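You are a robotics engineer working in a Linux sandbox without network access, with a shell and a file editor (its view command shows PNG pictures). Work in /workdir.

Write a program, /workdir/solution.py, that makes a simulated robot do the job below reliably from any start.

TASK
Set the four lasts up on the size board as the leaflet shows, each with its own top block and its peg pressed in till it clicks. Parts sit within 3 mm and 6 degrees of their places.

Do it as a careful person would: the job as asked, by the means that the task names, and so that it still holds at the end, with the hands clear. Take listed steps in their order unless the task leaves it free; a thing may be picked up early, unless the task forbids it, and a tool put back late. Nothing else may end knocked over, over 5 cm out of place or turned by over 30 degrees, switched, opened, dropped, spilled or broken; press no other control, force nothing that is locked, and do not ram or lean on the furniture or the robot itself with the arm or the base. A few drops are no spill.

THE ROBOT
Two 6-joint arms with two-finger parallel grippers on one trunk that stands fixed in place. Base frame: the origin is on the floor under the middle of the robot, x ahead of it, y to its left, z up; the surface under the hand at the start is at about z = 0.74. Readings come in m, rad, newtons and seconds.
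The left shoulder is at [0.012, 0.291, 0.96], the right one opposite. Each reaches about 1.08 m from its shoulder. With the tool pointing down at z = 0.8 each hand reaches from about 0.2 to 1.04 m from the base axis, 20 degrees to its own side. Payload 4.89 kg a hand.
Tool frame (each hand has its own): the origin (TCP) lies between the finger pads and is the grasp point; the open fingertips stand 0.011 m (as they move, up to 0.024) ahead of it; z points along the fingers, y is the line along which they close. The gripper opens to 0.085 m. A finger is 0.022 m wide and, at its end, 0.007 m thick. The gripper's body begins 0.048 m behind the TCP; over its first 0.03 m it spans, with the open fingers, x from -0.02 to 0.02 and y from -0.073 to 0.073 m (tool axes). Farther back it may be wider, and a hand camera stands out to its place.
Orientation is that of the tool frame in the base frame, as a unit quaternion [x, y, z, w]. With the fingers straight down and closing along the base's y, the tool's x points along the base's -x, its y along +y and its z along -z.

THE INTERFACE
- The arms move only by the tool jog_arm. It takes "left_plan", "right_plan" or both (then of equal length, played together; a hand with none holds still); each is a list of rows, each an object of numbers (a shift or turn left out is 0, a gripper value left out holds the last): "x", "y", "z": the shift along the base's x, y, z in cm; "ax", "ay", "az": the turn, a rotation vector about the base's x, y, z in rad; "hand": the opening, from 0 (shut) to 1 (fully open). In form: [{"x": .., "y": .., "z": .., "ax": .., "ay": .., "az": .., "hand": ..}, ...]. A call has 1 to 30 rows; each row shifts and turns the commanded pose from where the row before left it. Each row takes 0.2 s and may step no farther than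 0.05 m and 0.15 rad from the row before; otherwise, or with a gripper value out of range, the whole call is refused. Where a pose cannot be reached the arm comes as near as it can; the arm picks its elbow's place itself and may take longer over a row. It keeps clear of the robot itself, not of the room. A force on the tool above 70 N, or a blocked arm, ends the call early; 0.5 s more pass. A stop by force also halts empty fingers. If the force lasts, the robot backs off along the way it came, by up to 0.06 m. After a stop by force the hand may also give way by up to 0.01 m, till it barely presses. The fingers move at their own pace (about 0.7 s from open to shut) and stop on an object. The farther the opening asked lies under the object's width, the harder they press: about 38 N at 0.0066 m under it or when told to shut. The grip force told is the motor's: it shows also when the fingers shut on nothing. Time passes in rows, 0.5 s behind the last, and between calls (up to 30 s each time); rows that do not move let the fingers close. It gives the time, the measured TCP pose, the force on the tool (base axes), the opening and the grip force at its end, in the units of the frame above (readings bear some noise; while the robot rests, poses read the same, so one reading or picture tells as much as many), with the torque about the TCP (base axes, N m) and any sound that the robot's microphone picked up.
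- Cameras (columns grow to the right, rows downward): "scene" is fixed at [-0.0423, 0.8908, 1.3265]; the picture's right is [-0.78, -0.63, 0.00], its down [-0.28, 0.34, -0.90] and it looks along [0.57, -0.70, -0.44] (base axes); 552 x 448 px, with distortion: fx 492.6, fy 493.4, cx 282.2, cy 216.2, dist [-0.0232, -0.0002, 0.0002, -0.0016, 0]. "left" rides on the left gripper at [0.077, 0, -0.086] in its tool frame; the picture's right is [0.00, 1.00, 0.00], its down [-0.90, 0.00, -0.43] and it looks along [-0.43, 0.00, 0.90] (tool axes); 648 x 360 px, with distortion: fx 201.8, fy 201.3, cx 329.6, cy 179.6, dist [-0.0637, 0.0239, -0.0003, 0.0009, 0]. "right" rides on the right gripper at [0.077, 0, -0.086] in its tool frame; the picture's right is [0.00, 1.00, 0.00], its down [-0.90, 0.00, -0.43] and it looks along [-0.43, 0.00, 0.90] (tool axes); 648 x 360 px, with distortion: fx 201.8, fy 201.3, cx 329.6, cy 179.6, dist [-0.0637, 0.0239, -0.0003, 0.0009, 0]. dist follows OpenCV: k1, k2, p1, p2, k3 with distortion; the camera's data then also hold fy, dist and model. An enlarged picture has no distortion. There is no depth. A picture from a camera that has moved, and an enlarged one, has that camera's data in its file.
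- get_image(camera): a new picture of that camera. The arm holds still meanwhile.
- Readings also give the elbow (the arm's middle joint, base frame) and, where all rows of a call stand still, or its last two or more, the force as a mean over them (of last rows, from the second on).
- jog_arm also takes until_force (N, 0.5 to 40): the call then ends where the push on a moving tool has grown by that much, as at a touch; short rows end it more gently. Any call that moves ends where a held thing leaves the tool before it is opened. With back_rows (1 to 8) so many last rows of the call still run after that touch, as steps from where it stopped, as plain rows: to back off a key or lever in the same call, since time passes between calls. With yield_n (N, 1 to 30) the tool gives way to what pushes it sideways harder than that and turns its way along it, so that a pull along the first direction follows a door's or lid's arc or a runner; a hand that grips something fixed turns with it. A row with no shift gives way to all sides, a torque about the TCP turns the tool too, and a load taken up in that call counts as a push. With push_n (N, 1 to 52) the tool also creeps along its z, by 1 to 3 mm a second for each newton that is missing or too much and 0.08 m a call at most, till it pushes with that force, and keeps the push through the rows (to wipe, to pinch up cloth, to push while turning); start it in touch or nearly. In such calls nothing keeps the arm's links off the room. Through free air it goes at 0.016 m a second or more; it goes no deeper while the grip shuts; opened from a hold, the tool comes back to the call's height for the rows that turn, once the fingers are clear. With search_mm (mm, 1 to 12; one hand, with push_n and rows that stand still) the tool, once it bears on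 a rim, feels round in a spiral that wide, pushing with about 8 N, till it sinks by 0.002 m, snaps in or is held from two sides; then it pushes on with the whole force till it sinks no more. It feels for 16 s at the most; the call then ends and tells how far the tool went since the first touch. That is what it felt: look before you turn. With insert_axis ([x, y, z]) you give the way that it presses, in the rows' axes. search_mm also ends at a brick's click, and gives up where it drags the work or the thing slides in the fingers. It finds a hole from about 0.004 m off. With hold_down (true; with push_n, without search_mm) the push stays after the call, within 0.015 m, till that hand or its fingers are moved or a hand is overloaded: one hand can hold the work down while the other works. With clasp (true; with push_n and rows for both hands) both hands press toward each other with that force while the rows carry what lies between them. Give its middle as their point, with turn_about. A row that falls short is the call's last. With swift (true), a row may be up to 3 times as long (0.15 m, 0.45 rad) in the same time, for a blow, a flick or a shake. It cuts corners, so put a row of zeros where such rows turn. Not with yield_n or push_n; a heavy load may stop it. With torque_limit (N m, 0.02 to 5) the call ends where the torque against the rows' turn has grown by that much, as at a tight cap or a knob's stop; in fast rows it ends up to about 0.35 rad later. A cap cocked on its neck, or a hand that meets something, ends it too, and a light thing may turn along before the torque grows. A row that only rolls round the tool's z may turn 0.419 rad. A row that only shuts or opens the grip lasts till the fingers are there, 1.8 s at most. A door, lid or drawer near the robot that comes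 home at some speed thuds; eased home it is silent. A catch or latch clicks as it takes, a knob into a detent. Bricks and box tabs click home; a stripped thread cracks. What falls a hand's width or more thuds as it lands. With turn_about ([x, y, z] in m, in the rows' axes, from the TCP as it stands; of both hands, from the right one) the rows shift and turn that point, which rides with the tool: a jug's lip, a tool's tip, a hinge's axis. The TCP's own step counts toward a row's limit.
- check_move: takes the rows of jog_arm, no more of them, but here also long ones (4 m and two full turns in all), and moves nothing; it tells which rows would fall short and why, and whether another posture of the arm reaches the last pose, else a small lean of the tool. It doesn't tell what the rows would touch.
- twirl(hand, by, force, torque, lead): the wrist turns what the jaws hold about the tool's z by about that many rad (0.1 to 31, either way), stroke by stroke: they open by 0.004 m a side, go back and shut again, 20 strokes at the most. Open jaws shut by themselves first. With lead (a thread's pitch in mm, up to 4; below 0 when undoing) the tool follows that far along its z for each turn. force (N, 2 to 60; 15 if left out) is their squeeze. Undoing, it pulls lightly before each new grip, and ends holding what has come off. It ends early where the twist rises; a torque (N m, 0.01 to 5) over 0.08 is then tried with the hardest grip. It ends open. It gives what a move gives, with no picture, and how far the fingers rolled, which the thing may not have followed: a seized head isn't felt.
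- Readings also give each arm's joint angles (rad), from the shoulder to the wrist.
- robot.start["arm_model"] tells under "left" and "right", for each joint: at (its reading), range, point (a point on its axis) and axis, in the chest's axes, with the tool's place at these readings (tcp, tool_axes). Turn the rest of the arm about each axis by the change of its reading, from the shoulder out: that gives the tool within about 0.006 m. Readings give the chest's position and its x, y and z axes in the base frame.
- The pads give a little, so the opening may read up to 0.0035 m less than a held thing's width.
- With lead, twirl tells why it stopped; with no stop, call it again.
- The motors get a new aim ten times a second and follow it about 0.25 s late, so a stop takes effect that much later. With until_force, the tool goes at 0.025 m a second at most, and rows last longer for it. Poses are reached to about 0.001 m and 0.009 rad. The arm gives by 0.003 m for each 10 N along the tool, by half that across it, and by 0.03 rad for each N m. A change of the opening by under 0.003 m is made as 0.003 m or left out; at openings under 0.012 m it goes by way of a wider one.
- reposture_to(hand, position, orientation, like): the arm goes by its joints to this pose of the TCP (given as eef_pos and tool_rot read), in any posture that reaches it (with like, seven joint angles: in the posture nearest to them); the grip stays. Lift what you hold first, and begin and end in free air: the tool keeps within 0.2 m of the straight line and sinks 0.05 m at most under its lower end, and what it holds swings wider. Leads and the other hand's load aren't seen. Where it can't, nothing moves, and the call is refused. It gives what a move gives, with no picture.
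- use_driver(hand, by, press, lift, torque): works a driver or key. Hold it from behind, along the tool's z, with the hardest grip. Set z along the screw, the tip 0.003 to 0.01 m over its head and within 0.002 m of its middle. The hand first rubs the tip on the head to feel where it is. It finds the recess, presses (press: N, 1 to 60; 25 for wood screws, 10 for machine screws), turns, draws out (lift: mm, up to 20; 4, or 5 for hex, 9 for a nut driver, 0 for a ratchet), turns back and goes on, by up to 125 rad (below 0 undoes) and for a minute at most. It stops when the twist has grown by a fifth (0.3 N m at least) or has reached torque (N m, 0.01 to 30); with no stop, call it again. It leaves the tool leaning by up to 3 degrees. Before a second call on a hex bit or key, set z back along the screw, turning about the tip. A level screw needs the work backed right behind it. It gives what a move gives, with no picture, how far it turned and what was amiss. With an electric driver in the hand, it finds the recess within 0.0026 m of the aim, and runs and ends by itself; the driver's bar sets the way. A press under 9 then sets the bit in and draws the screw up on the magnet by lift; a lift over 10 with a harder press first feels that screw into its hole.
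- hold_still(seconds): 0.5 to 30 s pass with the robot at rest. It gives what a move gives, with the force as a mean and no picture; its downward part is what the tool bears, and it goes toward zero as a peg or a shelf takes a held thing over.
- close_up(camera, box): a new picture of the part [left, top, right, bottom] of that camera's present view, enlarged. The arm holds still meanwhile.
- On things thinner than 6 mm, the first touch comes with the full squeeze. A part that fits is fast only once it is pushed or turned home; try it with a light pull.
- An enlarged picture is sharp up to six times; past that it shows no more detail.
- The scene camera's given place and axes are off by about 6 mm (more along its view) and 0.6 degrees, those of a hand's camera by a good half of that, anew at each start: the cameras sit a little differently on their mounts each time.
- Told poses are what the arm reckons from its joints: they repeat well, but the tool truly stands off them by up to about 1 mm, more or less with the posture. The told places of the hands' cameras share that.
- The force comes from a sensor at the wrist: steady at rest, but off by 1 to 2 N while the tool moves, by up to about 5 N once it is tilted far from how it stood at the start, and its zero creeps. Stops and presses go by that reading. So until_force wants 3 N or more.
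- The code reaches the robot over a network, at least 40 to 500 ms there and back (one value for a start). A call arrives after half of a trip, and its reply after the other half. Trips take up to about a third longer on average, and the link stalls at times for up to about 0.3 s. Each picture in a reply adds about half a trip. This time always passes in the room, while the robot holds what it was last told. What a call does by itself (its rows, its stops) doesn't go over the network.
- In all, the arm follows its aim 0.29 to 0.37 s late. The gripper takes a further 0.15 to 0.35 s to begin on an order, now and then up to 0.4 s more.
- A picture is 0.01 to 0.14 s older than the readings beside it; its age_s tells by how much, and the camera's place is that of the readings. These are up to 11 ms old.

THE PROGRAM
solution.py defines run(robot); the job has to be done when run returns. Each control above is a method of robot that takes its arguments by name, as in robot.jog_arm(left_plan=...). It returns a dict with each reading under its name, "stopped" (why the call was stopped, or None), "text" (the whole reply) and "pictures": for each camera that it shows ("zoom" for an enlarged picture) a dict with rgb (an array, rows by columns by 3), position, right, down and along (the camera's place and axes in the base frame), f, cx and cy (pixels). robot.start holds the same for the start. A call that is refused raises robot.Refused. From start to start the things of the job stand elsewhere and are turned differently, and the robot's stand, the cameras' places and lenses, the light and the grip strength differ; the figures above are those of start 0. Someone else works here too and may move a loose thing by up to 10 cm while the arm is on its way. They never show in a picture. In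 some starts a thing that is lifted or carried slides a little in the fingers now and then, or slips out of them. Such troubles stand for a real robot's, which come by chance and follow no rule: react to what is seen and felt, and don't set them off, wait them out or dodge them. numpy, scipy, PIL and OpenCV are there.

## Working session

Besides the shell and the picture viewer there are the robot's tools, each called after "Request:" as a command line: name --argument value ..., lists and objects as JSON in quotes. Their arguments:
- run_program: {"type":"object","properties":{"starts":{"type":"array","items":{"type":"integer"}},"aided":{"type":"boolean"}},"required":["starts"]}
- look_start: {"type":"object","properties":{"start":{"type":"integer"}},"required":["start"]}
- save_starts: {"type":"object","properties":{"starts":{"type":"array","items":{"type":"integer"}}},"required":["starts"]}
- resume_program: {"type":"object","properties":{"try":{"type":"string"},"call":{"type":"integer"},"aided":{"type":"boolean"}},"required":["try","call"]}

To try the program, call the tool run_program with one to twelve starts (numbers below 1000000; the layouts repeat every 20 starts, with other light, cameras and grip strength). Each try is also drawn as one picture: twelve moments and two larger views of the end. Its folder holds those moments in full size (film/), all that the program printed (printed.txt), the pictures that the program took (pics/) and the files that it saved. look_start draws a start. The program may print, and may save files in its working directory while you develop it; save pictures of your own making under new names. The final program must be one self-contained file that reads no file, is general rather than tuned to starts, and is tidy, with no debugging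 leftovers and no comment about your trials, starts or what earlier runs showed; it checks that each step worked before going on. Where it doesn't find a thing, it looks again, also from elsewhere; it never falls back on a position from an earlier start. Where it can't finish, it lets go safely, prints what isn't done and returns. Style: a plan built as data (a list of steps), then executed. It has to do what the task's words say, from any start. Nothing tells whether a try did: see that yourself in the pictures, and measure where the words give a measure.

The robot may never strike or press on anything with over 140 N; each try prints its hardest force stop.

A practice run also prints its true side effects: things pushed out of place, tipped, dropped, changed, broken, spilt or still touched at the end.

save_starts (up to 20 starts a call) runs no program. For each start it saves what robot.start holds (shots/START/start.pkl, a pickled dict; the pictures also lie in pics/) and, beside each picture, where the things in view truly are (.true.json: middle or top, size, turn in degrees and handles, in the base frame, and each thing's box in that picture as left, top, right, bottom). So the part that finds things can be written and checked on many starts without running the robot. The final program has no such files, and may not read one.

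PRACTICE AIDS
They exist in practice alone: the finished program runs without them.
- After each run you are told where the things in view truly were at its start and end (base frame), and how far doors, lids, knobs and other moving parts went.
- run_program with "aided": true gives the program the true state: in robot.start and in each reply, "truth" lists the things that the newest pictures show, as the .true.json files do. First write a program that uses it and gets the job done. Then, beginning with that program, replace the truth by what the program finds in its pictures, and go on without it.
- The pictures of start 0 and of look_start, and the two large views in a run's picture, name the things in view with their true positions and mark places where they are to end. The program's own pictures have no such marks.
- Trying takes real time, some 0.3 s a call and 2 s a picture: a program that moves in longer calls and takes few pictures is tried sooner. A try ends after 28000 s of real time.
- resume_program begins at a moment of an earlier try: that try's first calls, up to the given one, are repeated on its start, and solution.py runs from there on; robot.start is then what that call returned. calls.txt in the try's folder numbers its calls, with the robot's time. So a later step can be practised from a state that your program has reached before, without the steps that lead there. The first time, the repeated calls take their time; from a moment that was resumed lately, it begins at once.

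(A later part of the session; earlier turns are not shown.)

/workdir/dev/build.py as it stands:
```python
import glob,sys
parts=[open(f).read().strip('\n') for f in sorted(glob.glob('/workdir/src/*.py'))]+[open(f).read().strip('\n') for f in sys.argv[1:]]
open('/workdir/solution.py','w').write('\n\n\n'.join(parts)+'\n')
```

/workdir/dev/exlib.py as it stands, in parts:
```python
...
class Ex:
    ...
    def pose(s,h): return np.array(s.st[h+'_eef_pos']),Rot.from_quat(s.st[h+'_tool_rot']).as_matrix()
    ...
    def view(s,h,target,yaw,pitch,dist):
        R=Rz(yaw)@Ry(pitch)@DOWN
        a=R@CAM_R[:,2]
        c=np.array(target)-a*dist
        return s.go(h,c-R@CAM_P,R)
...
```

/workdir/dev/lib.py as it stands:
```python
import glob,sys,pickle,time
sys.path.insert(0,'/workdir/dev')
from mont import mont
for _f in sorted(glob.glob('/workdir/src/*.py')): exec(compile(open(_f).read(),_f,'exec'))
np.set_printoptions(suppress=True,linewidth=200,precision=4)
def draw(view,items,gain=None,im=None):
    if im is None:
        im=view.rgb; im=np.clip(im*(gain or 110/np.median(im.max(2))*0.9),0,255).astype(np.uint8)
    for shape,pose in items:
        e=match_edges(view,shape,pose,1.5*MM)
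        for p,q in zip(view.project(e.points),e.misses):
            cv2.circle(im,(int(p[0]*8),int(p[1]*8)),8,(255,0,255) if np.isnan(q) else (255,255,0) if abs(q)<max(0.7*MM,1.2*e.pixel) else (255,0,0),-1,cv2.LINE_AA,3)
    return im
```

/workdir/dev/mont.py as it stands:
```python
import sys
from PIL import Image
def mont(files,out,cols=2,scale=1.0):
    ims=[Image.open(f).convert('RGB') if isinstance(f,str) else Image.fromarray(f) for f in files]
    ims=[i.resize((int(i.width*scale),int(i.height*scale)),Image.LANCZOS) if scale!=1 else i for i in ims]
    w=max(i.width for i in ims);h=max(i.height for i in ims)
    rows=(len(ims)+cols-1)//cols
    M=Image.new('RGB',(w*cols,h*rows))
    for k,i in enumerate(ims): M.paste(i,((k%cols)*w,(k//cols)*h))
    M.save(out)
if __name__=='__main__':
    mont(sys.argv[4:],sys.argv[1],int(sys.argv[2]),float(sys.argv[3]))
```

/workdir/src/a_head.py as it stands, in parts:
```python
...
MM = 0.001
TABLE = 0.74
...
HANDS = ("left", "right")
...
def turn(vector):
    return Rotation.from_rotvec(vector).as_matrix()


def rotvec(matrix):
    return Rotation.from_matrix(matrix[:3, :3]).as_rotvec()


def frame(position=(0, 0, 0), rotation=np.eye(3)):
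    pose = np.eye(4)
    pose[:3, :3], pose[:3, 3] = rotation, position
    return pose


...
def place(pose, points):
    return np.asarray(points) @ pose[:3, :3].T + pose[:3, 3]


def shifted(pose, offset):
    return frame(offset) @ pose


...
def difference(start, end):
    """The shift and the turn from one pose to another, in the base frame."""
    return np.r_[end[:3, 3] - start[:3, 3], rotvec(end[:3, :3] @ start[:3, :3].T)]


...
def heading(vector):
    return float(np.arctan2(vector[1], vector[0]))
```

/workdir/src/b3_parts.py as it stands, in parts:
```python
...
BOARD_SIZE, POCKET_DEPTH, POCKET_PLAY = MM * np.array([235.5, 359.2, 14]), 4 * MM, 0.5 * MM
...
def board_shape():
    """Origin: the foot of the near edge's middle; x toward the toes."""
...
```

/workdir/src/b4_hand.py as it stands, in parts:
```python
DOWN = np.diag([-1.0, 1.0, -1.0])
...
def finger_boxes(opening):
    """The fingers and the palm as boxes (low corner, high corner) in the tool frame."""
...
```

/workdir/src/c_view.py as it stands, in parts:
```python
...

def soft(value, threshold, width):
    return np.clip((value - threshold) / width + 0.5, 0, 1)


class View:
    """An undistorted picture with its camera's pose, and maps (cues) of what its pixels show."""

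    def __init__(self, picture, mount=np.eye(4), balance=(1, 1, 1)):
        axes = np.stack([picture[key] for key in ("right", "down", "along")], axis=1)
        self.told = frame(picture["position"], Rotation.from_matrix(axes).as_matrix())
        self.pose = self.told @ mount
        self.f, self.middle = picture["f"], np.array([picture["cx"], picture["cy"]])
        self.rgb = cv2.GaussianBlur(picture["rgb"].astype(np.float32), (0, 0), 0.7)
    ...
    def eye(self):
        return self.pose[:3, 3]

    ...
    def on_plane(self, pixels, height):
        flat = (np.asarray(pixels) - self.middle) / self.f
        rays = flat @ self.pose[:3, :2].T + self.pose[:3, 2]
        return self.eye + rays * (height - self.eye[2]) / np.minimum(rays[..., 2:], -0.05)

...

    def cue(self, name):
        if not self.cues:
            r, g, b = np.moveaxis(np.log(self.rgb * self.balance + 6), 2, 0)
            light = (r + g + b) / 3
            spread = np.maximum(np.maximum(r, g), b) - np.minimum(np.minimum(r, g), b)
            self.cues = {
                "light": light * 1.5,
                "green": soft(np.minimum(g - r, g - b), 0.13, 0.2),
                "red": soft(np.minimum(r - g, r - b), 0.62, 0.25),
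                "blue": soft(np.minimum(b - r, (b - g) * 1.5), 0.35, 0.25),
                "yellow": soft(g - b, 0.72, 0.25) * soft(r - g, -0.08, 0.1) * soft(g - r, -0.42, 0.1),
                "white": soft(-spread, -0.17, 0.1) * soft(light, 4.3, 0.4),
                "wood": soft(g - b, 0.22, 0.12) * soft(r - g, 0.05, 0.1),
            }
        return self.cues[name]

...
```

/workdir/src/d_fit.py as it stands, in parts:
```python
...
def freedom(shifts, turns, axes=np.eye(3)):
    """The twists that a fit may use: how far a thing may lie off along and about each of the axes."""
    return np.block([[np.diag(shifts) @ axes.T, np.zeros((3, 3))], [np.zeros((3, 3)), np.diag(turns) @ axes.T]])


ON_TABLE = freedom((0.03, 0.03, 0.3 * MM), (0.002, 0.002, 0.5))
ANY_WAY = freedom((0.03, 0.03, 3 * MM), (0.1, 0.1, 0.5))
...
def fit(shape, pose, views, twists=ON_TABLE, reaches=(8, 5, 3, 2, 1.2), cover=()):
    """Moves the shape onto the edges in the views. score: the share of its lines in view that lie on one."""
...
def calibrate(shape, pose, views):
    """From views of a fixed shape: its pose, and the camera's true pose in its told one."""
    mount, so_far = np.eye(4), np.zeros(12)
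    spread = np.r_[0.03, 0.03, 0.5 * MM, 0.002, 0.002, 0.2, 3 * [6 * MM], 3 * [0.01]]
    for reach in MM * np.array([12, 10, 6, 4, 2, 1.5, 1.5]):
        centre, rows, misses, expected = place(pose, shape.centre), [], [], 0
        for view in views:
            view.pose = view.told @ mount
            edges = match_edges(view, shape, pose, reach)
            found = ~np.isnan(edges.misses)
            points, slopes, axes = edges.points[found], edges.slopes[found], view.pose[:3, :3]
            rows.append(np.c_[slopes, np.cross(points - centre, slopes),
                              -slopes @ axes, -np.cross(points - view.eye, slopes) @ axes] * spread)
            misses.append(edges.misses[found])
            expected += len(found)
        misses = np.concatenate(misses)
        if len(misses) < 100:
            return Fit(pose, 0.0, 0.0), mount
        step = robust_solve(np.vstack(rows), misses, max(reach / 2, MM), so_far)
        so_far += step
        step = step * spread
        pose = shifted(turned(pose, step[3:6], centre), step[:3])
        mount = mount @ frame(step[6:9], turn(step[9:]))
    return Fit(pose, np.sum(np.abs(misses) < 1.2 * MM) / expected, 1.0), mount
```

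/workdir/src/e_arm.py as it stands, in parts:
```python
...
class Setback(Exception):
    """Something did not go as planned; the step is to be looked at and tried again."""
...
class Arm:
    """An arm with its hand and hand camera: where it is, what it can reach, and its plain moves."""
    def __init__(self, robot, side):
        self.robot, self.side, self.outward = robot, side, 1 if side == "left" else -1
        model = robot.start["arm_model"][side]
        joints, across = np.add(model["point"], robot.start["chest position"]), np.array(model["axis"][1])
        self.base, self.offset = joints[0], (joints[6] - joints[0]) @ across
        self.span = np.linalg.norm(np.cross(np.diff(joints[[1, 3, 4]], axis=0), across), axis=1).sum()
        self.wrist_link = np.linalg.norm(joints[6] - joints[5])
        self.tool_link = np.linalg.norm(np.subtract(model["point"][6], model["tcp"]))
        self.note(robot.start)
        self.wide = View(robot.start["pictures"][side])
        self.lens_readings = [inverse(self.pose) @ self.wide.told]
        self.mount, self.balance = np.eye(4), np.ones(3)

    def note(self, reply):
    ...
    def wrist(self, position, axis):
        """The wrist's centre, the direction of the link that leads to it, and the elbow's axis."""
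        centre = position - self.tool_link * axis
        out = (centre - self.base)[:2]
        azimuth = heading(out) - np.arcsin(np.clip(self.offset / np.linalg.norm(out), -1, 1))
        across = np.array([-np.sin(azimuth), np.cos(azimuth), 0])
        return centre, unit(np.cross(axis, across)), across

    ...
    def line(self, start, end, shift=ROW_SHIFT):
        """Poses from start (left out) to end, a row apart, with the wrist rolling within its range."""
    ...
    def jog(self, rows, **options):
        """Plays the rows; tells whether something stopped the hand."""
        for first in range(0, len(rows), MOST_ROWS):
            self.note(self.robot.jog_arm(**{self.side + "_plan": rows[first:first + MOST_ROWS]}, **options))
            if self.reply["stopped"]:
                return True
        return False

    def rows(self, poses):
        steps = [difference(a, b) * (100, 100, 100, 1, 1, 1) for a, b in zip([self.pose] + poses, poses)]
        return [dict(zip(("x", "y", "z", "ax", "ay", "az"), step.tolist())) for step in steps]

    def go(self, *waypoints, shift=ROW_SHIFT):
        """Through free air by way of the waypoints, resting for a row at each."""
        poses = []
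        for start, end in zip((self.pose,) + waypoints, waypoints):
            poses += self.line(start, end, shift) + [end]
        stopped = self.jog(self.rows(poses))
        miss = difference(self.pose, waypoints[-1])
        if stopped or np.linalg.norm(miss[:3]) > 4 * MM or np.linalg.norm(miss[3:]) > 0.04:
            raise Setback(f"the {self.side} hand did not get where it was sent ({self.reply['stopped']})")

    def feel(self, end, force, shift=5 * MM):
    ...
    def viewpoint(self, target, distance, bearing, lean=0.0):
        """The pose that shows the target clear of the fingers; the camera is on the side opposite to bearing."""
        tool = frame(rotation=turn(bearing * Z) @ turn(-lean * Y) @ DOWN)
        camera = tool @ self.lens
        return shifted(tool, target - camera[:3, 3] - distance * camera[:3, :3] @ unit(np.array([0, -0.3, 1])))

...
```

Request:
run_program --starts '[0]' --aided true

```text
start 0: the program crashed; ended at 51 s after 21 calls; force stops 0; side effects: none; picture: runs/007_start0/film.png
truly, at the start (base frame, m): red-toed last middle [0.497, -0.225, 0.77], turned -43.0 degrees; red-striped top block middle [0.782, 0.526, 0.758], turned 90.0 degrees; yellow-toed last middle [0.701, 0.302, 0.773], turned -17.0 degrees; yellow-striped top block middle [0.744, -0.307, 0.759], turned 172.0 degrees; blue-toed last middle [0.86, -0.414, 0.775], turned 65.0 degrees; blue-striped top block middle [0.669, 0.58, 0.761], turned -154.0 degrees; white-toed last middle [0.481, 0.445, 0.778], turned -14.0 degrees; white-striped top block middle [0.703, -0.2, 0.762], turned 105.0 degrees; locking peg middle [0.753, 0.442, 0.746], turned -85.0 degrees; locking peg middle [0.543, -0.376, 0.746], turned 119.0 degrees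; locking peg middle [0.639, -0.393, 0.778], turned -90.0 degrees; locking peg middle [0.695, 0.473, 0.78], turned -90.0 degrees; last leaflet middle [0.925, 0.026, 0.873], turned -92.0 degrees
truly, at the end (base frame, m): red-toed last middle [0.497, -0.225, 0.77], turned -43.0 degrees; red-striped top block middle [0.782, 0.526, 0.758], turned 90.0 degrees; yellow-toed last middle [0.701, 0.302, 0.773], turned -17.0 degrees; yellow-striped top block middle [0.744, -0.307, 0.759], turned 172.0 degrees; blue-toed last middle [0.86, -0.414, 0.775], turned 65.0 degrees; blue-striped top block middle [0.669, 0.58, 0.761], turned -154.0 degrees; white-toed last middle [0.481, 0.445, 0.778], turned -14.0 degrees; white-striped top block middle [0.703, -0.2, 0.762], turned 105.0 degrees; locking peg middle [0.753, 0.442, 0.746], turned -85.0 degrees; locking peg middle [0.543, -0.376, 0.746], turned 119.0 degrees; locking peg middle [0.639, -0.393, 0.778], turned -90.0 degrees; locking peg middle [0.695, 0.473, 0.78], turned -90.0 degrees
0.1041 0.8736] True 1.4431496547389042
17.5 [0.215, 0.553, 0.0, 1.576, 2.101, 1.374, 1.417] [-0.5221  0.0912  0.0953 -0.7565  2.5549 -5.2005]
[0.6487 0.0141 0.9639] True 2.6627725138586715
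20.9 [0.463, 0.74, 0.0, 0.965, 1.436, 1.709, 2.677] [ 0.248   0.0945 -0.3368  0.8839 -2.6718  3.3963]
True stopped in row 10 (left hand): the force on the tool changed by as much as was asked; the commanded pose now lies on the row's line, as far along as the tool got [0.4008 0.1004 0.7636] [-0.2  0.2  1.2] 31.7
t: 31.7
left_eef_pos: [0.4008, 0.1004, 0.7636]
left_tool_rot: [0.001, 1.0, 0.002, -0.001]
left_contact_force: [-0.2, 0.2 ... .0], [0.0, 1.0, 0.0], [0.0, 0.0, 1.0]]
stopped in row 10 (left hand): the force on the tool changed by as much as was asked; the commanded pose now lies on the row's line, as far along as the tool got
[0.4008 0.1004 0.7636] [0.26 0.21 0.27] tip 0.7395586845294192
[0.4006 0.1002 0.7656] [-0.1 -0.1 -0.4]
[0.4    0.0999 0.8006]
True stopped in row 11 (left hand): the force on the tool changed by as much as was asked; the commanded pose now lies on the row's line, as far along as the tool got [0.4001 0.0999 0.7638] [ 0.2 -0.2  0.7] 39.1
t: 39.1
left_eef_pos: [0.4001, 0.0999, 0.7638]
left_tool_rot: [0.001, 1.0, -0.001, 0.001]
left_contact_force: [0.2, -0.2 ... .0], [0.0, 1.0, 0.0], [0.0, 0.0, 1.0]]
stopped in row 11 (left hand): the force on the tool changed by as much as was asked; the commanded pose now lies on the row's line, as far along as the tool got
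[0.4001 0.0999 0.7638] [0.44 0.01 0.69] tip 0.7397586845294193
[0.4    0.0996 0.7658] [ 0.1  0.1 -0.1]
[0.4003 0.1007 0.8   ]
None [0.4002 0.1001 0.7637] [-7.11  4.9  34.1 ] 49.6 0.0 nger_force: 0.1
right_joint angles: [-0.11, 0.298, 0.0, 1.408, 1.709, 1.573, -0.112]
right_elbow: [0.1851, -0.427, 1.3661]
left joints allow a turn about the tool's z of: [3.491, -2.443]
chest position: [-0.0006, -0.0001, 0.9601]
chest axes: [[1.0, 0.0, 0.0007], [0.0, 1.0, 0.0], [-0.0007, 0.0, 1.0]]
Traceback (most recent call last):
  File "solution.py", line 725, in run
    a.go(P)
    ~~~~^^^
  File "solution.py", line 666, in go
    raise Setback(f"the {self.side} hand did not get where it was sent ({self.reply['stopped']})")
<run_path>.Setback: the left hand did not get where it was sent (None)
```

```bash
cd /workdir && head -14 runs/007_start0/printed.txt | cut -c1-260; tail -8 runs/007_start0/calls.txt | cut -c1-400; wc -l solution.py
```

```text
[200, 50, 400, 250] (359, 648, 3) 348.6 378.0 233.4 [ 0.4291  0.0001 -0.9033] ['stopped', '1.73 times; it has an f, cx and cy of its own', 'truth', 'pictures']
[250, 0, 350, 360] (359, 648, 3) 192.6 328.6 178.9 [ 0.4291  0.0005 -0.9033] ['stopped', '0.95 times; it has an f, cx and cy of its own', 'truth', 'pictures']
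[0, 100, 648, 200] (359, 648, 3) 201.1 329.3 190.2 [ 0.4291  0.0005 -0.9033] ['stopped', '1.00 times; it has an f, cx and cy of its own', 'truth', 'pictures']
roll 0.35992124804885617 [0.358, 0.26, 0.0, 1.669, 1.929, 1.571, 0.358] 0.5731626945438849 0.8169622883773893
[0.6574 0.0564 0.9639] True -2.3146269900615137
7.2 [0.278, 0.616, 0.0, 1.19, 1.597, 1.351, -2.347] [-0.4534  1.2094  1.0632  1.52   -3.6167  3.14  ]
[ 0.6459 -0.0006  0.8849] True -0.7640080654106753
10.9 [0.436, 0.651, 0.0, 1.37, 2.016, 1.574, -0.761] [-0.5857 -0.0752 -0.4373 -5.0376 -3.822  -1.8104]
[0.598  0.0401 0.9639] True 0.4204892237792391
14.2 [0.457, 0.354, 0.0, 1.724, 2.349, 1.702, 0.436] [-0.0777 -0.7123  0.0632 -2.5745  1.0424  3.6551]
[0.6548 0.1041 0.8736] True 1.4431496547389042
17.5 [0.215, 0.553, 0.0, 1.576, 2.101, 1.374, 1.417] [-0.5221  0.0912  0.0953 -0.7565  2.5549 -5.2005]
[0.6487 0.0141 0.9639] True 2.6627725138586715
20.9 [0.463, 0.74, 0.0, 0.965, 1.436, 1.709, 2.677] [ 0.248   0.0945 -0.3368  0.8839 -2.6718  3.3963]
14 35.9 s jog_arm
15 39.1 s jog_arm
16 40.5 s hold_still
17 41.8 s jog_arm
18 43.3 s jog_arm
19 46.4 s jog_arm
20 49.6 s jog_arm
21 51.0 s jog_arm
726 solution.py
```

```bash
cd /workdir && cat >> dev/lib.py <<'EOF'
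import json
def start_views(s,cams=('left','right')):
    d=pickle.load(open(f'/workdir/shots/{s}/start.pkl','rb')); out=[]
    for h in cams:
        p=dict(d['pictures'][h]); K=np.array([[p['f'],0,p['cx']],[0,p['fy'],p['cy']],[0,0,1]]); K2=np.array([[p['f']*.96,0,p['cx']],[0,p['f']*.96,p['cy']],[0,0,1]])
        p['rgb']=cv2.undistort(p['rgb'],K,np.array(p['dist']),None,K2); p['f']*=.96
        v=View(p)
        if h!='scene': v.tool=frame(d[h+'_eef_pos'],Rotation.from_quat(d[h+'_tool_rot']).as_matrix()); v.fingers=finger_boxes(0.085)
        out.append(v)
    return out
def truth(s):
    T={}
    for c in ['scene','left','right']:
        for t in json.load(open(f'/workdir/shots/{s%20}/pics/000_{c}.true.json'))['things']: T[tname(t)]=t
    return T
def tname(t):
    n=t['name']
    if 'peg' in n: return {60:'red',63:'yellow',66:'blue',69:'white'}[round(t['size'][2]*1000)]+' peg'
    if 'leaflet' in n: return 'leaflet'
    return n.split('-')[0]+(' last' if 'toed' in n else ' block')
EOF
python3 - <<'EOF'
exec(open('/workdir/dev/lib.py').read())
mont([np.uint8(start_views(s)[0].rgb) for s in range(20)],'/workdir/pics/a.png',4,0.62)
EOF
```

```text
(no output)
```

View /workdir/pics/a.png

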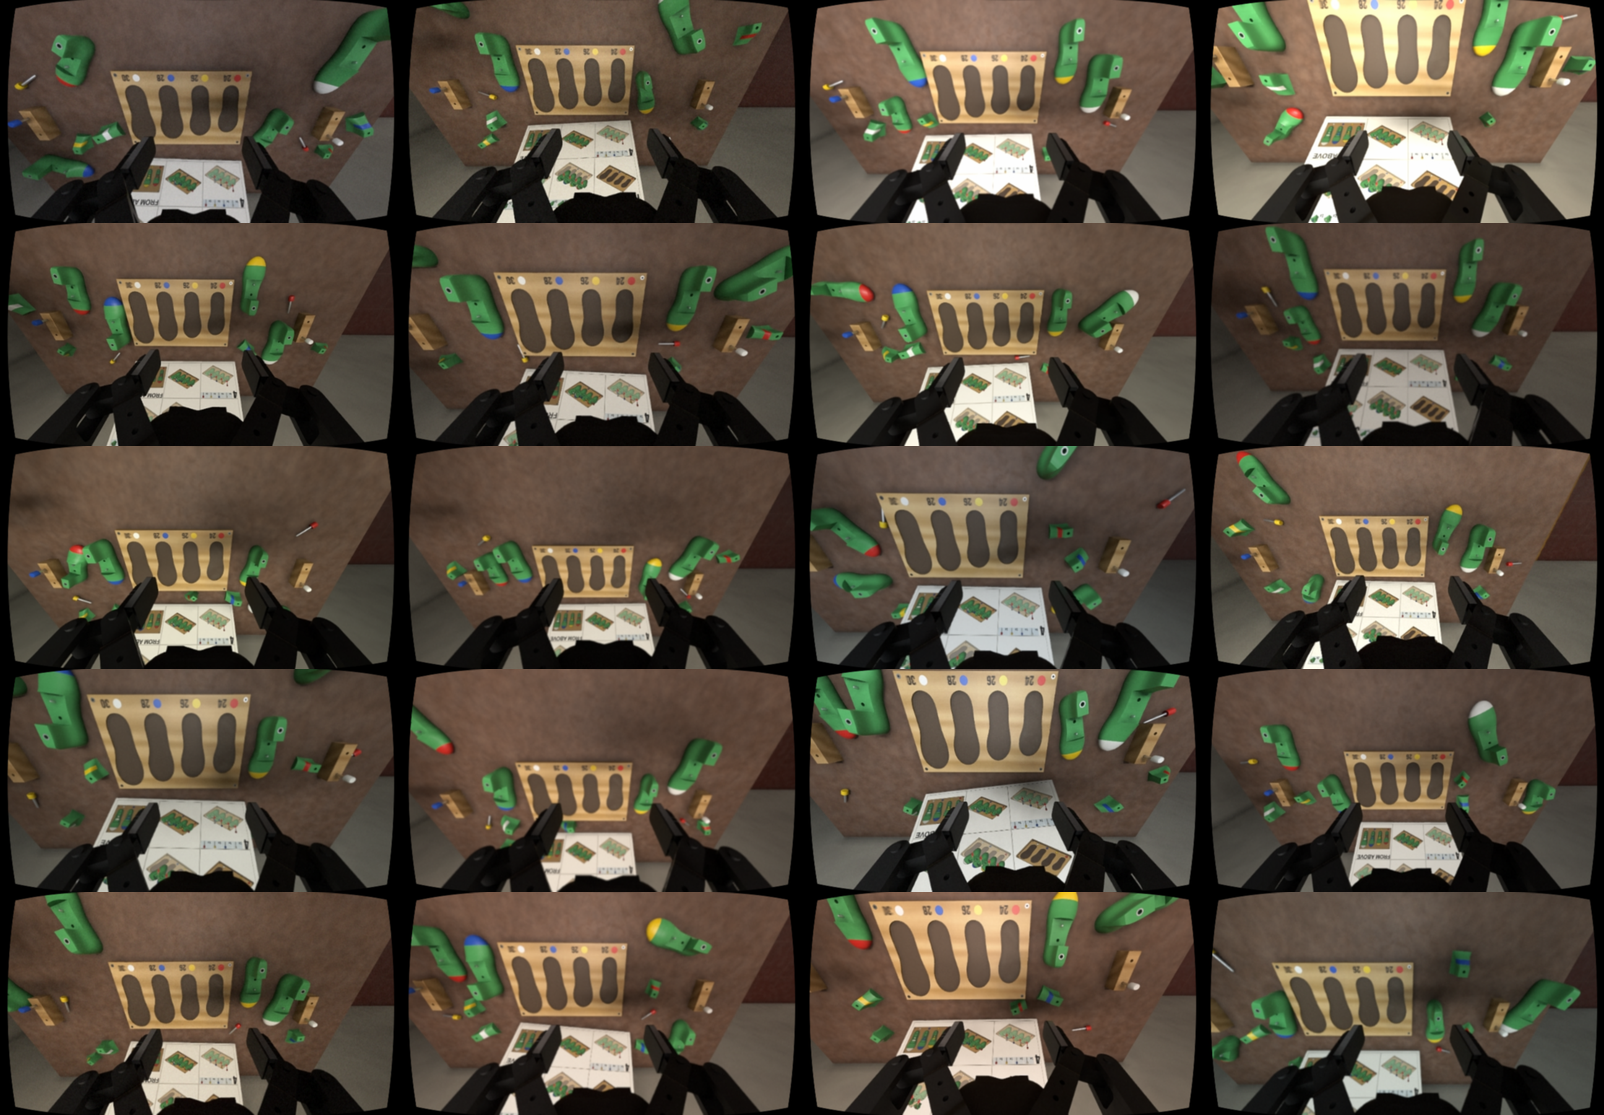

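```bash
cd /workdir && cat > dev/colstat.py <<'EOF'
exec(open('dev/lib.py').read())
for s in range(20):
    T=truth(s); o=[]
    for v in start_views(s):
        im=v.rgb; top=im[20:190,60:590].reshape(-1,3); med=np.median(top,0)
        L=np.log(im/med*[100,80,70]+6); r,g,b=np.moveaxis(L,2,0)
        big=(g-b>0.25)&(r-g>0)&(g>np.log(105))
        wood=np.median(im[big],0)/med if big.sum()>500 else np.zeros(3)
        wh=(np.ptp(L,axis=2)<0.2)&(g>np.log(150)); white=np.median(im[wh],0)/med if wh.sum()>200 else np.zeros(3)
        gr=(g-r>0.3)&(g-b>0.2)&(im[...,1]>30); green=np.median(im[gr],0)/med
        o.append(f"{med.round()} hue {np.log(med[0]/med[1]):.2f} {np.log(med[1]/med[2]):.2f} wood {wood.round(2)} white {white.round(2)} gr {green.round(2)}")
    print(s,*o,sep=' | ')
EOF
python3 dev/colstat.py
```

```text
0 | [83. 69. 60.] hue 0.18 0.15 wood [1.78 1.76 1.41] white [2.26 2.68 3.06] gr [0.55 1.29 0.89] | [60. 53. 47.] hue 0.12 0.12 wood [2.14 2.07 1.64] white [2.75 3.18 3.55] gr [0.81 1.68 1.2 ]
1 | [84. 71. 55.] hue 0.18 0.24 wood [1.84 1.77 1.44] white [2.46 2.84 3.32] gr [0.68 1.48 1.05] | [77. 62. 51.] hue 0.22 0.20 wood [2.   1.99 1.57] white [2.22 2.64 2.98] gr [0.66 1.5  1.04]
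2 | [120. 105.  84.] hue 0.14 0.22 wood [1.66 1.54 1.26] white [2.11 2.42 2.96] gr [0.66 1.38 1.  ] | [85. 72. 58.] hue 0.18 0.20 wood [2.15 2.08 1.68] white [2.63 3.05 3.53] gr [0.89 1.77 1.28]
3 | [137. 121.  94.] hue 0.13 0.25 wood [1.74 1.61 1.33] white [1.86 2.11 2.65] gr [0.68 1.4  1.  ] | [113.  90.  71.] hue 0.23 0.24 wood [2.15 2.15 1.76] white [2.24 2.77 3.23] gr [0.84 1.74 1.27]
4 | [87. 70. 56.] hue 0.21 0.23 wood [1.86 1.87 1.5 ] white [2.35 2.79 3.22] gr [0.62 1.41 0.98] | [82. 66. 52.] hue 0.22 0.25 wood [2.07 2.03 1.61] white [2.64 3.1  3.57] gr [0.81 1.73 1.23]
5 | [85. 73. 57.] hue 0.15 0.24 wood [1.87 1.75 1.44] white [2.35 2.64 3.13] gr [0.56 1.23 0.86] | [79. 70. 57.] hue 0.12 0.20 wood [2.38 2.22 1.79] white [2.87 3.18 3.66] gr [0.81 1.62 1.18]
6 | [102.  85.  68.] hue 0.18 0.23 wood [1.76 1.73 1.42] white [2.35 2.77 3.24] gr [0.65 1.44 1.02] | [87. 78. 65.] hue 0.10 0.20 wood [2.28 2.09 1.68] white [2.72 2.99 3.47] gr [0.95 1.82 1.29]
7 | [70. 57. 46.] hue 0.19 0.22 wood [1.77 1.72 1.39] white [2.37 2.75 3.22] gr [0.66 1.48 1.05] | [78. 65. 53.] hue 0.19 0.20 wood [2.19 2.14 1.7 ] white [2.67 3.09 3.52] gr [0.85 1.79 1.29]
8 | [95. 77. 60.] hue 0.21 0.24 wood [1.9  1.93 1.55] white [2.34 2.83 3.25] gr [0.68 1.53 1.07] | [89. 68. 52.] hue 0.27 0.25 wood [2.07 2.13 1.64] white [2.6 3.2 3.6] gr [0.81 1.82 1.24]
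9 | [89. 71. 57.] hue 0.23 0.21 wood [2.06 2.09 1.65] white [2.38 2.87 3.27] gr [0.7  1.58 1.09] | [93. 71. 56.] hue 0.27 0.24 wood [2.37 2.4  1.85] white [2.51 3.08 3.46] gr [0.79 1.76 1.18]
10 | [82. 70. 61.] hue 0.16 0.13 wood [1.91 1.93 1.58] white [2.35 2.81 3.21] gr [0.63 1.44 0.99] | [111.  93.  79.] hue 0.18 0.16 wood [1.99 1.95 1.59] white [2.25 2.67 3.08] gr [0.67 1.48 1.05]
11 | [111.  90.  73.] hue 0.21 0.21 wood [1.78 1.8  1.45] white [2.22 2.68 3.08] gr [0.61 1.39 0.98] | [81. 66. 54.] hue 0.21 0.20 wood [2.22 2.2  1.71] white [2.74 3.24 3.65] gr [0.84 1.73 1.22]
12 | [82. 71. 57.] hue 0.15 0.22 wood [1.82 1.76 1.46] white [2.35 2.7  3.17] gr [0.62 1.35 0.96] | [86. 77. 65.] hue 0.11 0.17 wood [2.27 2.13 1.68] white [2.83 3.14 3.55] gr [0.9  1.86 1.31]
13 | [98. 77. 62.] hue 0.25 0.22 wood [1.95 1.97 1.57] white [2.29 2.75 3.15] gr [0.68 1.52 1.06] | [76. 60. 48.] hue 0.23 0.22 wood [2.38 2.34 1.86] white [2.78 3.28 3.8 ] gr [0.89 1.86 1.33]
14 | [95. 86. 71.] hue 0.10 0.19 wood [1.77 1.64 1.35] white [2.15 2.37 2.75] gr [0.65 1.4  0.99] | [83. 71. 59.] hue 0.16 0.18 wood [2.43 2.33 1.85] white [2.59 2.95 3.3 ] gr [0.9  1.88 1.34]
15 | [87. 72. 60.] hue 0.18 0.18 wood [1.76 1.74 1.41] white [2.32 2.73 3.11] gr [0.65 1.45 1.02] | [74. 69. 61.] hue 0.07 0.13 wood [2.25 2.07 1.64] white [2.88 3.14 3.52] gr [0.8  1.6  1.13]
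16 | [92. 73. 56.] hue 0.23 0.27 wood [1.92 1.91 1.54] white [2.37 2.82 3.33] gr [0.57 1.32 0.92] | [115.  91.  72.] hue 0.23 0.24 wood [2.03 2.01 1.6 ] white [2.19 2.74 3.32] gr [0.64 1.42 0.99]
17 | [99. 79. 62.] hue 0.23 0.24 wood [1.86 1.82 1.44] white [2.3  2.69 3.15] gr [0.7  1.5  1.07] | [96. 70. 52.] hue 0.31 0.30 wood [2.13 2.12 1.68] white [2.47 2.98 3.42] gr [0.88 1.9  1.33]
18 | [103.  81.  64.] hue 0.24 0.23 wood [1.93 1.89 1.52] white [2.17 2.54 2.94] gr [0.69 1.54 1.08] | [99. 79. 62.] hue 0.22 0.25 wood [2.05 2.01 1.63] white [2.23 2.63 3.05] gr [0.59 1.31 0.92]
19 | [83. 74. 61.] hue 0.12 0.19 wood [1.99 1.95 1.6 ] white [2.31 2.69 3.11] gr [0.56 1.27 0.88] | [89. 76. 67.] hue 0.16 0.13 wood [2.22 2.23 1.74] white [2.53 3.01 3.34] gr [0.63 1.46 0.97]
```

```bash
cd /workdir && python3 - <<'EOF'
p='/workdir/src/e_arm.py'; s=open(p).read()
s=s.replace('''        stopped = self.jog(self.rows(poses))
        miss = difference(self.pose, waypoints[-1])
        if stopped or np.linalg.norm(miss[:3]) > 4 * MM or np.linalg.norm(miss[3:]) > 0.04:
            raise Setback(f"the {self.side} hand did not get where it was sent ({self.reply['stopped']})")
''','''        for _ in range(2):
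            if self.jog(self.rows(poses)):
                break
            miss = difference(self.pose, waypoints[-1])
            if np.linalg.norm(miss[:3]) < 2.5 * MM and np.linalg.norm(miss[3:]) < 0.025:
                return
            if np.linalg.norm(miss[:3]) > 0.03:
                break
            poses = self.line(self.pose, waypoints[-1], shift)
        raise Setback(f"the {self.side} hand did not get where it was sent ({self.reply['stopped']})")
''')
s=s.replace('''        self.mount, self.balance = np.eye(4), np.ones(3)
''','''        self.mount, self.balance = np.eye(4), colour_balance(self.wide)
''')
open(p,'w').write(s)
p='/workdir/src/c_view.py'; s=open(p).read()
s=s.replace('''class View:''','''def colour_balance(view):
    """The gains that give the bare table, which fills the upper part of a wide view, its own colour."""
    width, height = view.size
    return TABLE_COLOUR / np.median(view.rgb[:height // 2, width // 8:-width // 8], axis=(0, 1))


class View:''')
s=s.replace('''def soft(''','''TABLE_COLOUR = np.array([100, 84.5, 73])


def soft(''')
s=s.replace('"wood": soft(g - b, 0.22, 0.12) * soft(r - g, 0.05, 0.1),','"wood": soft(g - b, 0.24, 0.1) * soft(r - g, 0.05, 0.1),')
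s=s.replace('''    def cue(self, name):''','''    def patches(self, name, threshold=0.5):
        """The connected patches in which a cue is strong, each as its pixels, largest first."""
        count, labels, stats, _ = cv2.connectedComponentsWithStats(np.uint8(self.cue(name) > threshold))
        order = 1 + np.argsort(-stats[1:, cv2.CC_STAT_AREA])[:25]
        return [np.argwhere(labels == label)[:, ::-1] for label in order if stats[label, cv2.CC_STAT_AREA] >= 8]

    def cue(self, name):''')
open(p,'w').write(s)
EOF
cat > dev/x2.py <<'EOF'
import pickle,time
REC=[]
_pic=Arm.picture
def picture(self,points,tag=''):
    v=_pic(self,points); REC.append(dict(tag=tag,side=self.side,pic=dict(rgb=np.uint8(np.clip(v.raw,0,255)),position=v.told[:3,3],right=v.told[:3,0],down=v.told[:3,1],along=v.told[:3,2],f=v.f,cx=v.middle[0],cy=v.middle[1]),tool=v.tool,opening=self.opening)); return v
Arm.picture=picture
_vi=View.__init__
def vi(self,picture,*a): _vi(self,picture,*a); self.raw=picture['rgb']
View.__init__=vi
def area(c,hx,hy): return np.array([(c[0]+a*hx,c[1]+b*hy,TABLE) for a in (-1,1) for b in (-1,1)])
def run(robot):
    np.set_printoptions(suppress=True,precision=4,linewidth=200)
    arms=[Arm(robot,h) for h in HANDS]; B=board_shape()
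    def park(a): a.go(frame((0.33,0.55*a.outward,1.08),DOWN))
    park(arms[1]); board=None
    for a in arms:
        T=np.array([0.63,0.03,TABLE]); a.go(a.viewpoint(T,0.44,0,0.14))
        v=a.picture(area(T,0.3,0.6),'first'); a.balance=colour_balance(v); v.balance=np.float32(a.balance)
        px=v.patches('wood')[0]; (cx,cy),size,ang=cv2.minAreaRect(np.float32(v.on_plane(px,TABLE+BOARD_SIZE[2])[:,:2]))
        fits=[]
        for k in range(4):
            R=turn(Z*(np.radians(ang)+k*np.pi/2)); fits.append(fit(B,frame(np.r_[cx,cy,TABLE]-R[:,0]*BOARD_SIZE[0]/2,R),[v],reaches=(20,12,8,5,3)))
        f=max(fits,key=lambda f:f.score); print('seed',size,[round(q.score,2) for q in fits],f.seen,f.pose[:3,3])
        C=place(f.pose,B.centre); views=[]
        for roll,d,l in [(-2.3,0.33,0.25),(-0.8,0.24,0),(0.8,0.33,0.25),(2.3,0.24,0)]:
            az=heading(a.wrist(C,-Z)[1]); a.go(a.viewpoint(C,d,az+roll,l)); views.append(a.picture(place(f.pose,B.points),'cal'))
        f,a.mount=calibrate(B,f.pose,views); print(a.side,round(f.score,2),f.pose[:3,3],np.degrees(heading(f.pose[:3,0])),a.mount[:3,3]*1000,np.degrees(rotvec(a.mount)))
        a.go(shifted(a.pose,Z*(1.05-a.pose[2,3])))
        if a.side=='left':
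            T=C+[0.3,0,0.1]; a.go(a.viewpoint(T,0.5,0,0.9)); a.picture(area(T,0.3,0.6),'leaflet')
        for x,l in ((0.9,0.3),(0.68,0.14),(0.46,0.14)):
            T=np.array([x,C[1]*0.5+0.37*a.outward,TABLE]); a.go(a.viewpoint(T,0.43,0,l)); a.picture(area(T,0.17,0.3),'survey')
        park(a)
    pickle.dump(REC,open('log.pkl','wb'))
EOF
python3 dev/build.py dev/x2.py
```

```text
(no output)
```

Request:
run_program --starts '[20,23]' --aided true

```text
start 20: the program ran to its end; ended at 67 s after 39 calls; force stops 0; side effects: none; picture: runs/008_start20/film.png
truly, at the start (base frame, m): red-toed last middle [0.497, -0.225, 0.77], turned -43.0 degrees; red-striped top block middle [0.782, 0.526, 0.758], turned 90.0 degrees; yellow-toed last middle [0.701, 0.301, 0.773], turned -17.0 degrees; yellow-striped top block middle [0.744, -0.307, 0.759], turned 172.0 degrees; blue-toed last middle [0.859, -0.414, 0.775], turned 65.0 degrees; blue-striped top block middle [0.669, 0.579, 0.761], turned -155.0 degrees; white-toed last middle [0.481, 0.445, 0.778], turned -14.0 degrees; white-striped top block middle [0.703, -0.201, 0.762], turned 105.0 degrees; locking peg middle [0.754, 0.441, 0.746], turned -85.0 degrees; locking peg middle [0.543, -0.376, 0.746], turned 119.0 degrees; locking peg middle [0.639, -0.393, 0.778], turned -90.0 degrees; locking peg middle [0.695, 0.473, 0.78], turned -90.0 degrees; last leaflet middle [0.925, 0.026, 0.873], turned -92.0 degrees
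truly, at the end (base frame, m): red-toed last middle [0.497, -0.225, 0.77], turned -43.0 degrees; red-striped top block middle [0.782, 0.526, 0.758], turned 90.0 degrees; yellow-toed last middle [0.701, 0.301, 0.773], turned -17.0 degrees; yellow-striped top block middle [0.744, -0.307, 0.759], turned 172.0 degrees; blue-toed last middle [0.859, -0.414, 0.775], turned 65.0 degrees; blue-striped top block middle [0.669, 0.579, 0.761], turned -155.0 degrees; white-toed last middle [0.481, 0.445, 0.778], turned -14.0 degrees; white-striped top block middle [0.703, -0.201, 0.762], turned 105.0 degrees; locking peg middle [0.754, 0.441, 0.746], turned -85.0 degrees; locking peg middle [0.543, -0.376, 0.746], turned 119.0 degrees; locking peg middle [0.639, -0.393, 0.778], turned -90.0 degrees; locking peg middle [0.695, 0.473, 0.78], turned -90.0 degrees
seed (0.24046015739440918, 0.3697206377983093) [np.float64(1.0), np.float64(0.12), np.float64(0.31), np.float64(0.15)] 1.0 [0.5128 0.0376 0.7414]
left 1.0 [0.5141 0.0403 0.741 ] -0.15586885196455944 [ 1.4733 -1.6789  1.0425] [-0.3362  0.0641  0.1188]
seed (0.3657667338848114, 0.23627281188964844) [np.float64(0.08), np.float64(0.3), np.float64(0.14), np.float64(1.0)] 1.0 [0.5132 0.0362 0.7374]
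right 0.99 [0.5149 0.0407 0.738 ] -0.12243545413985008 [ 1.1117 -0.3535 -1.137 ] [-0.3291  0.4039  0.075 ]

start 23: the program ran to its end; ended at 80 s after 39 calls; force stops 0; side effects: none; picture: runs/008_start23/film.png
truly, at the start (base frame, m): red-toed last middle [0.802, -0.274, 0.77], turned 136.0 degrees; red-striped top block middle [0.787, 0.414, 0.758], turned 44.0 degrees; yellow-toed last middle [0.506, 0.339, 0.773], turned 2.0 degrees; yellow-striped top block middle [0.646, -0.431, 0.759], turned -150.0 degrees; blue-toed last middle [0.492, -0.224, 0.775], turned -167.0 degrees; blue-striped top block middle [0.611, 0.618, 0.761], turned 85.0 degrees; white-toed last middle [0.605, 0.431, 0.778], turned -2.0 degrees; white-striped top block middle [0.666, -0.24, 0.762], turned -5.0 degrees; locking peg middle [0.504, 0.521, 0.746], turned 163.0 degrees; locking peg middle [0.524, -0.378, 0.746], turned 162.0 degrees; locking peg middle [0.589, -0.343, 0.778], turned -90.0 degrees; locking peg middle [0.645, 0.523, 0.78], turned -90.0 degrees; last leaflet middle [0.872, 0.073, 0.873], turned -90.0 degrees
truly, at the end (base frame, m): red-toed last middle [0.802, -0.274, 0.77], turned 136.0 degrees; red-striped top block middle [0.787, 0.414, 0.758], turned 44.0 degrees; yellow-toed last middle [0.506, 0.339, 0.773], turned 2.0 degrees; yellow-striped top block middle [0.646, -0.431, 0.759], turned -150.0 degrees; blue-toed last middle [0.492, -0.224, 0.775], turned -167.0 degrees; blue-striped top block middle [0.611, 0.618, 0.761], turned 85.0 degrees; white-toed last middle [0.605, 0.431, 0.778], turned -2.0 degrees; white-striped top block middle [0.666, -0.24, 0.762], turned -5.0 degrees; locking peg middle [0.504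, 0.521, 0.746], turned 163.0 degrees; locking peg middle [0.524, -0.378, 0.746], turned 162.0 degrees; locking peg middle [0.589, -0.343, 0.778], turned -90.0 degrees; locking peg middle [0.645, 0.523, 0.78], turned -90.0 degrees
seed (0.23890040814876556, 0.365891695022583) [np.float64(1.0), np.float64(0.11), np.float64(0.2), np.float64(0.13)] 1.0 [0.4618 0.0878 0.7404]
left 1.0 [0.4649 0.09   0.7404] -0.26159136466855554 [3.7518 2.2032 1.1995] [-0.0943 -0.1365 -0.1846]
seed (0.23632356524467468, 0.3610362708568573) [np.float64(1.0), np.float64(0.1), np.float64(0.18), np.float64(0.14)] 1.0 [0.4615 0.0899 0.7371]
right 0.99 [0.4642 0.0895 0.7377] 0.20168840321688117 [ 0.5579  0.892  -2.0053] [-0.3344 -0.093  -0.1314]
```

```bash
cd /workdir && python3 - <<'EOF'
exec(open('/workdir/dev/lib.py').read())
L=pickle.load(open('runs/008_start23/log.pkl','rb'))
mont([l['pic']['rgb'] for l in L if l['side']=='left' or l['tag']=='survey'],'/workdir/pics/a.png',3,0.8)
print([(l['tag'],l['pic']['f']) for l in L])
EOF
```

```text
[('first', 193.4), ('cal', 338.7), ('cal', 267.9), ('cal', 341.2), ('cal', 268.4), ('leaflet', 193.4), ('survey', 305.6), ('survey', 326.6), ('survey', 327.7), ('first', 193.4), ('cal', 335.9), ('cal', 304.8), ('cal', 333.5), ('cal', 299.4), ('survey', 308.1), ('survey', 329.2), ('survey', 328.3)]
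```

View /workdir/pics/a.png

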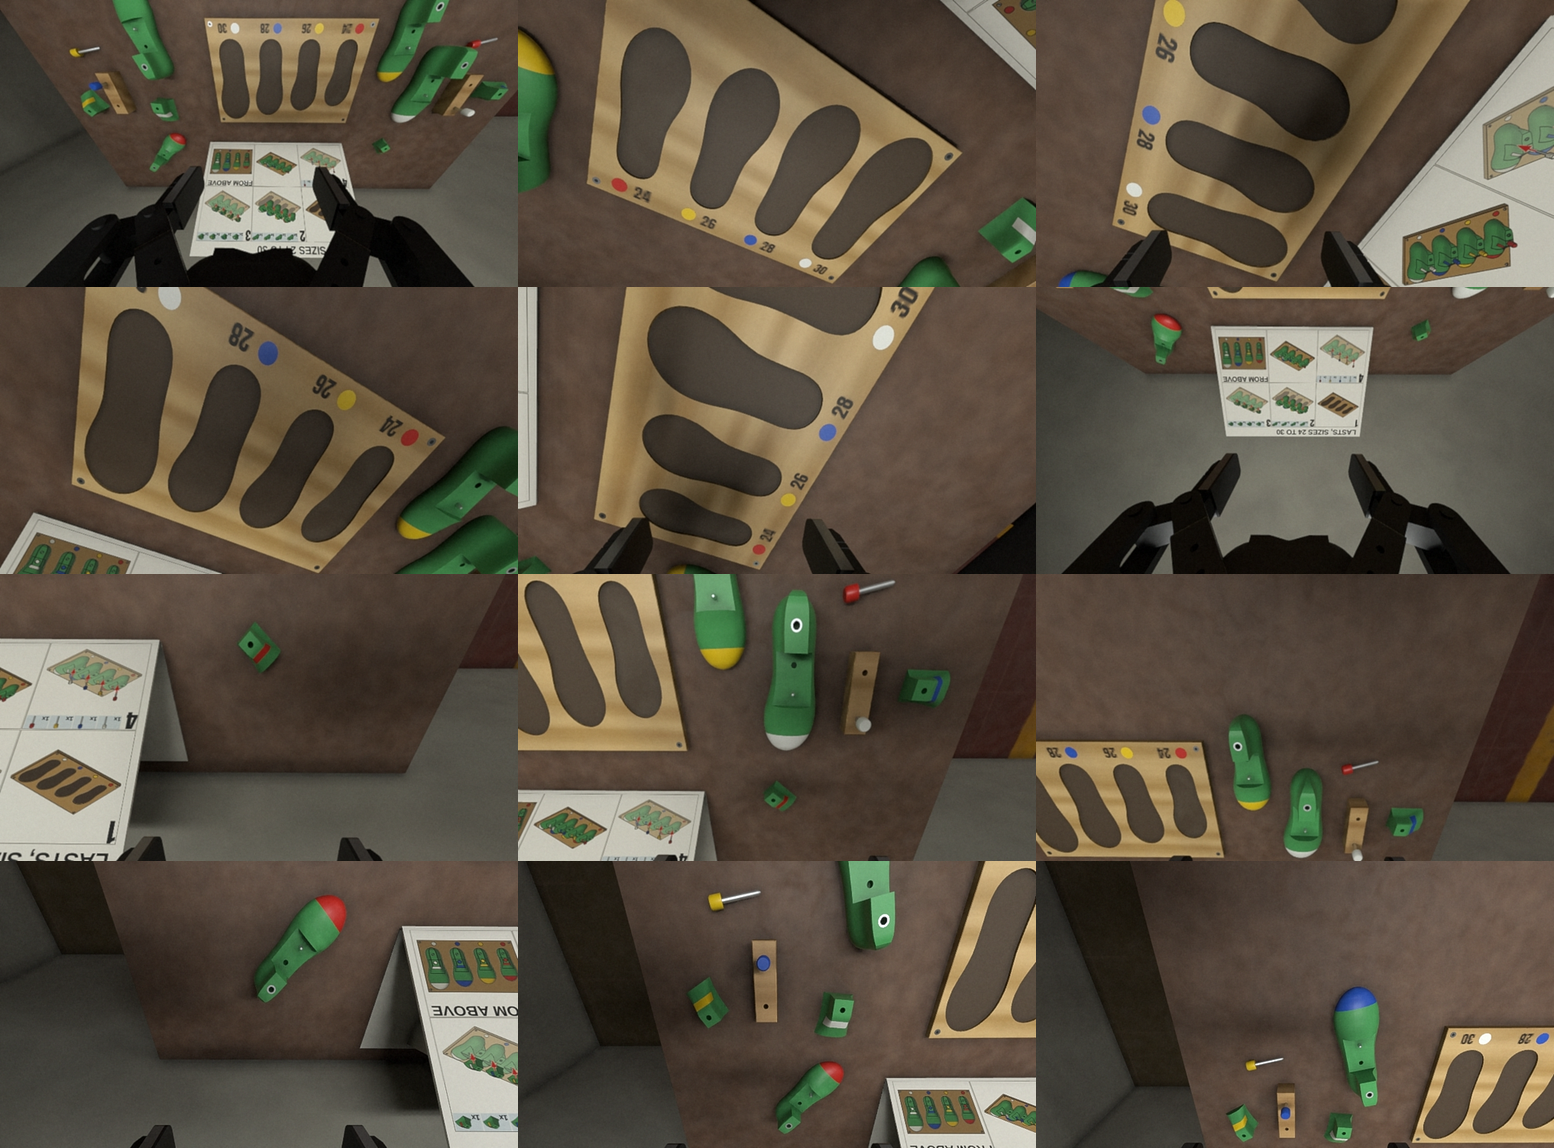

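```bash
cd /workdir && python3 - <<'EOF'
p='/workdir/src/d_fit.py'; s=open(p).read()
s=s.replace('ON_TABLE = freedom((0.03, 0.03, 0.3 * MM), (0.002, 0.002, 0.5))','ON_TABLE = freedom((0.03, 0.03, 0), (0, 0, 0.5))')
s=s.replace('spread = np.r_[0.03, 0.03, 0.5 * MM, 0.002, 0.002, 0.2,','spread = np.r_[0.03, 0.03, 0, 0, 0, 0.2,')
open(p,'w').write(s)
p='/workdir/dev/x2.py'; s=open(p).read()
s=s.replace("T=np.array([0.63,0.03,TABLE])","T=np.array([0.58,0.03,TABLE])").replace("print('seed',size,[round(q.score,2) for q in fits],f.seen,f.pose[:3,3])","print('seed %.2f %.2f'%(f.score,f.seen),end=' ')")
s=s.replace("print(a.side,round(f.score,2),f.pose[:3,3],np.degrees(heading(f.pose[:3,0])),a.mount[:3,3]*1000,np.degrees(rotvec(a.mount)))","print('%.2f'%f.score,f.pose[:2,3],(a.mount[:3,3]*1000).round(1))")
open(p,'w').write(s)
EOF
python3 dev/build.py dev/x2.py
```

```text
(no output)
```

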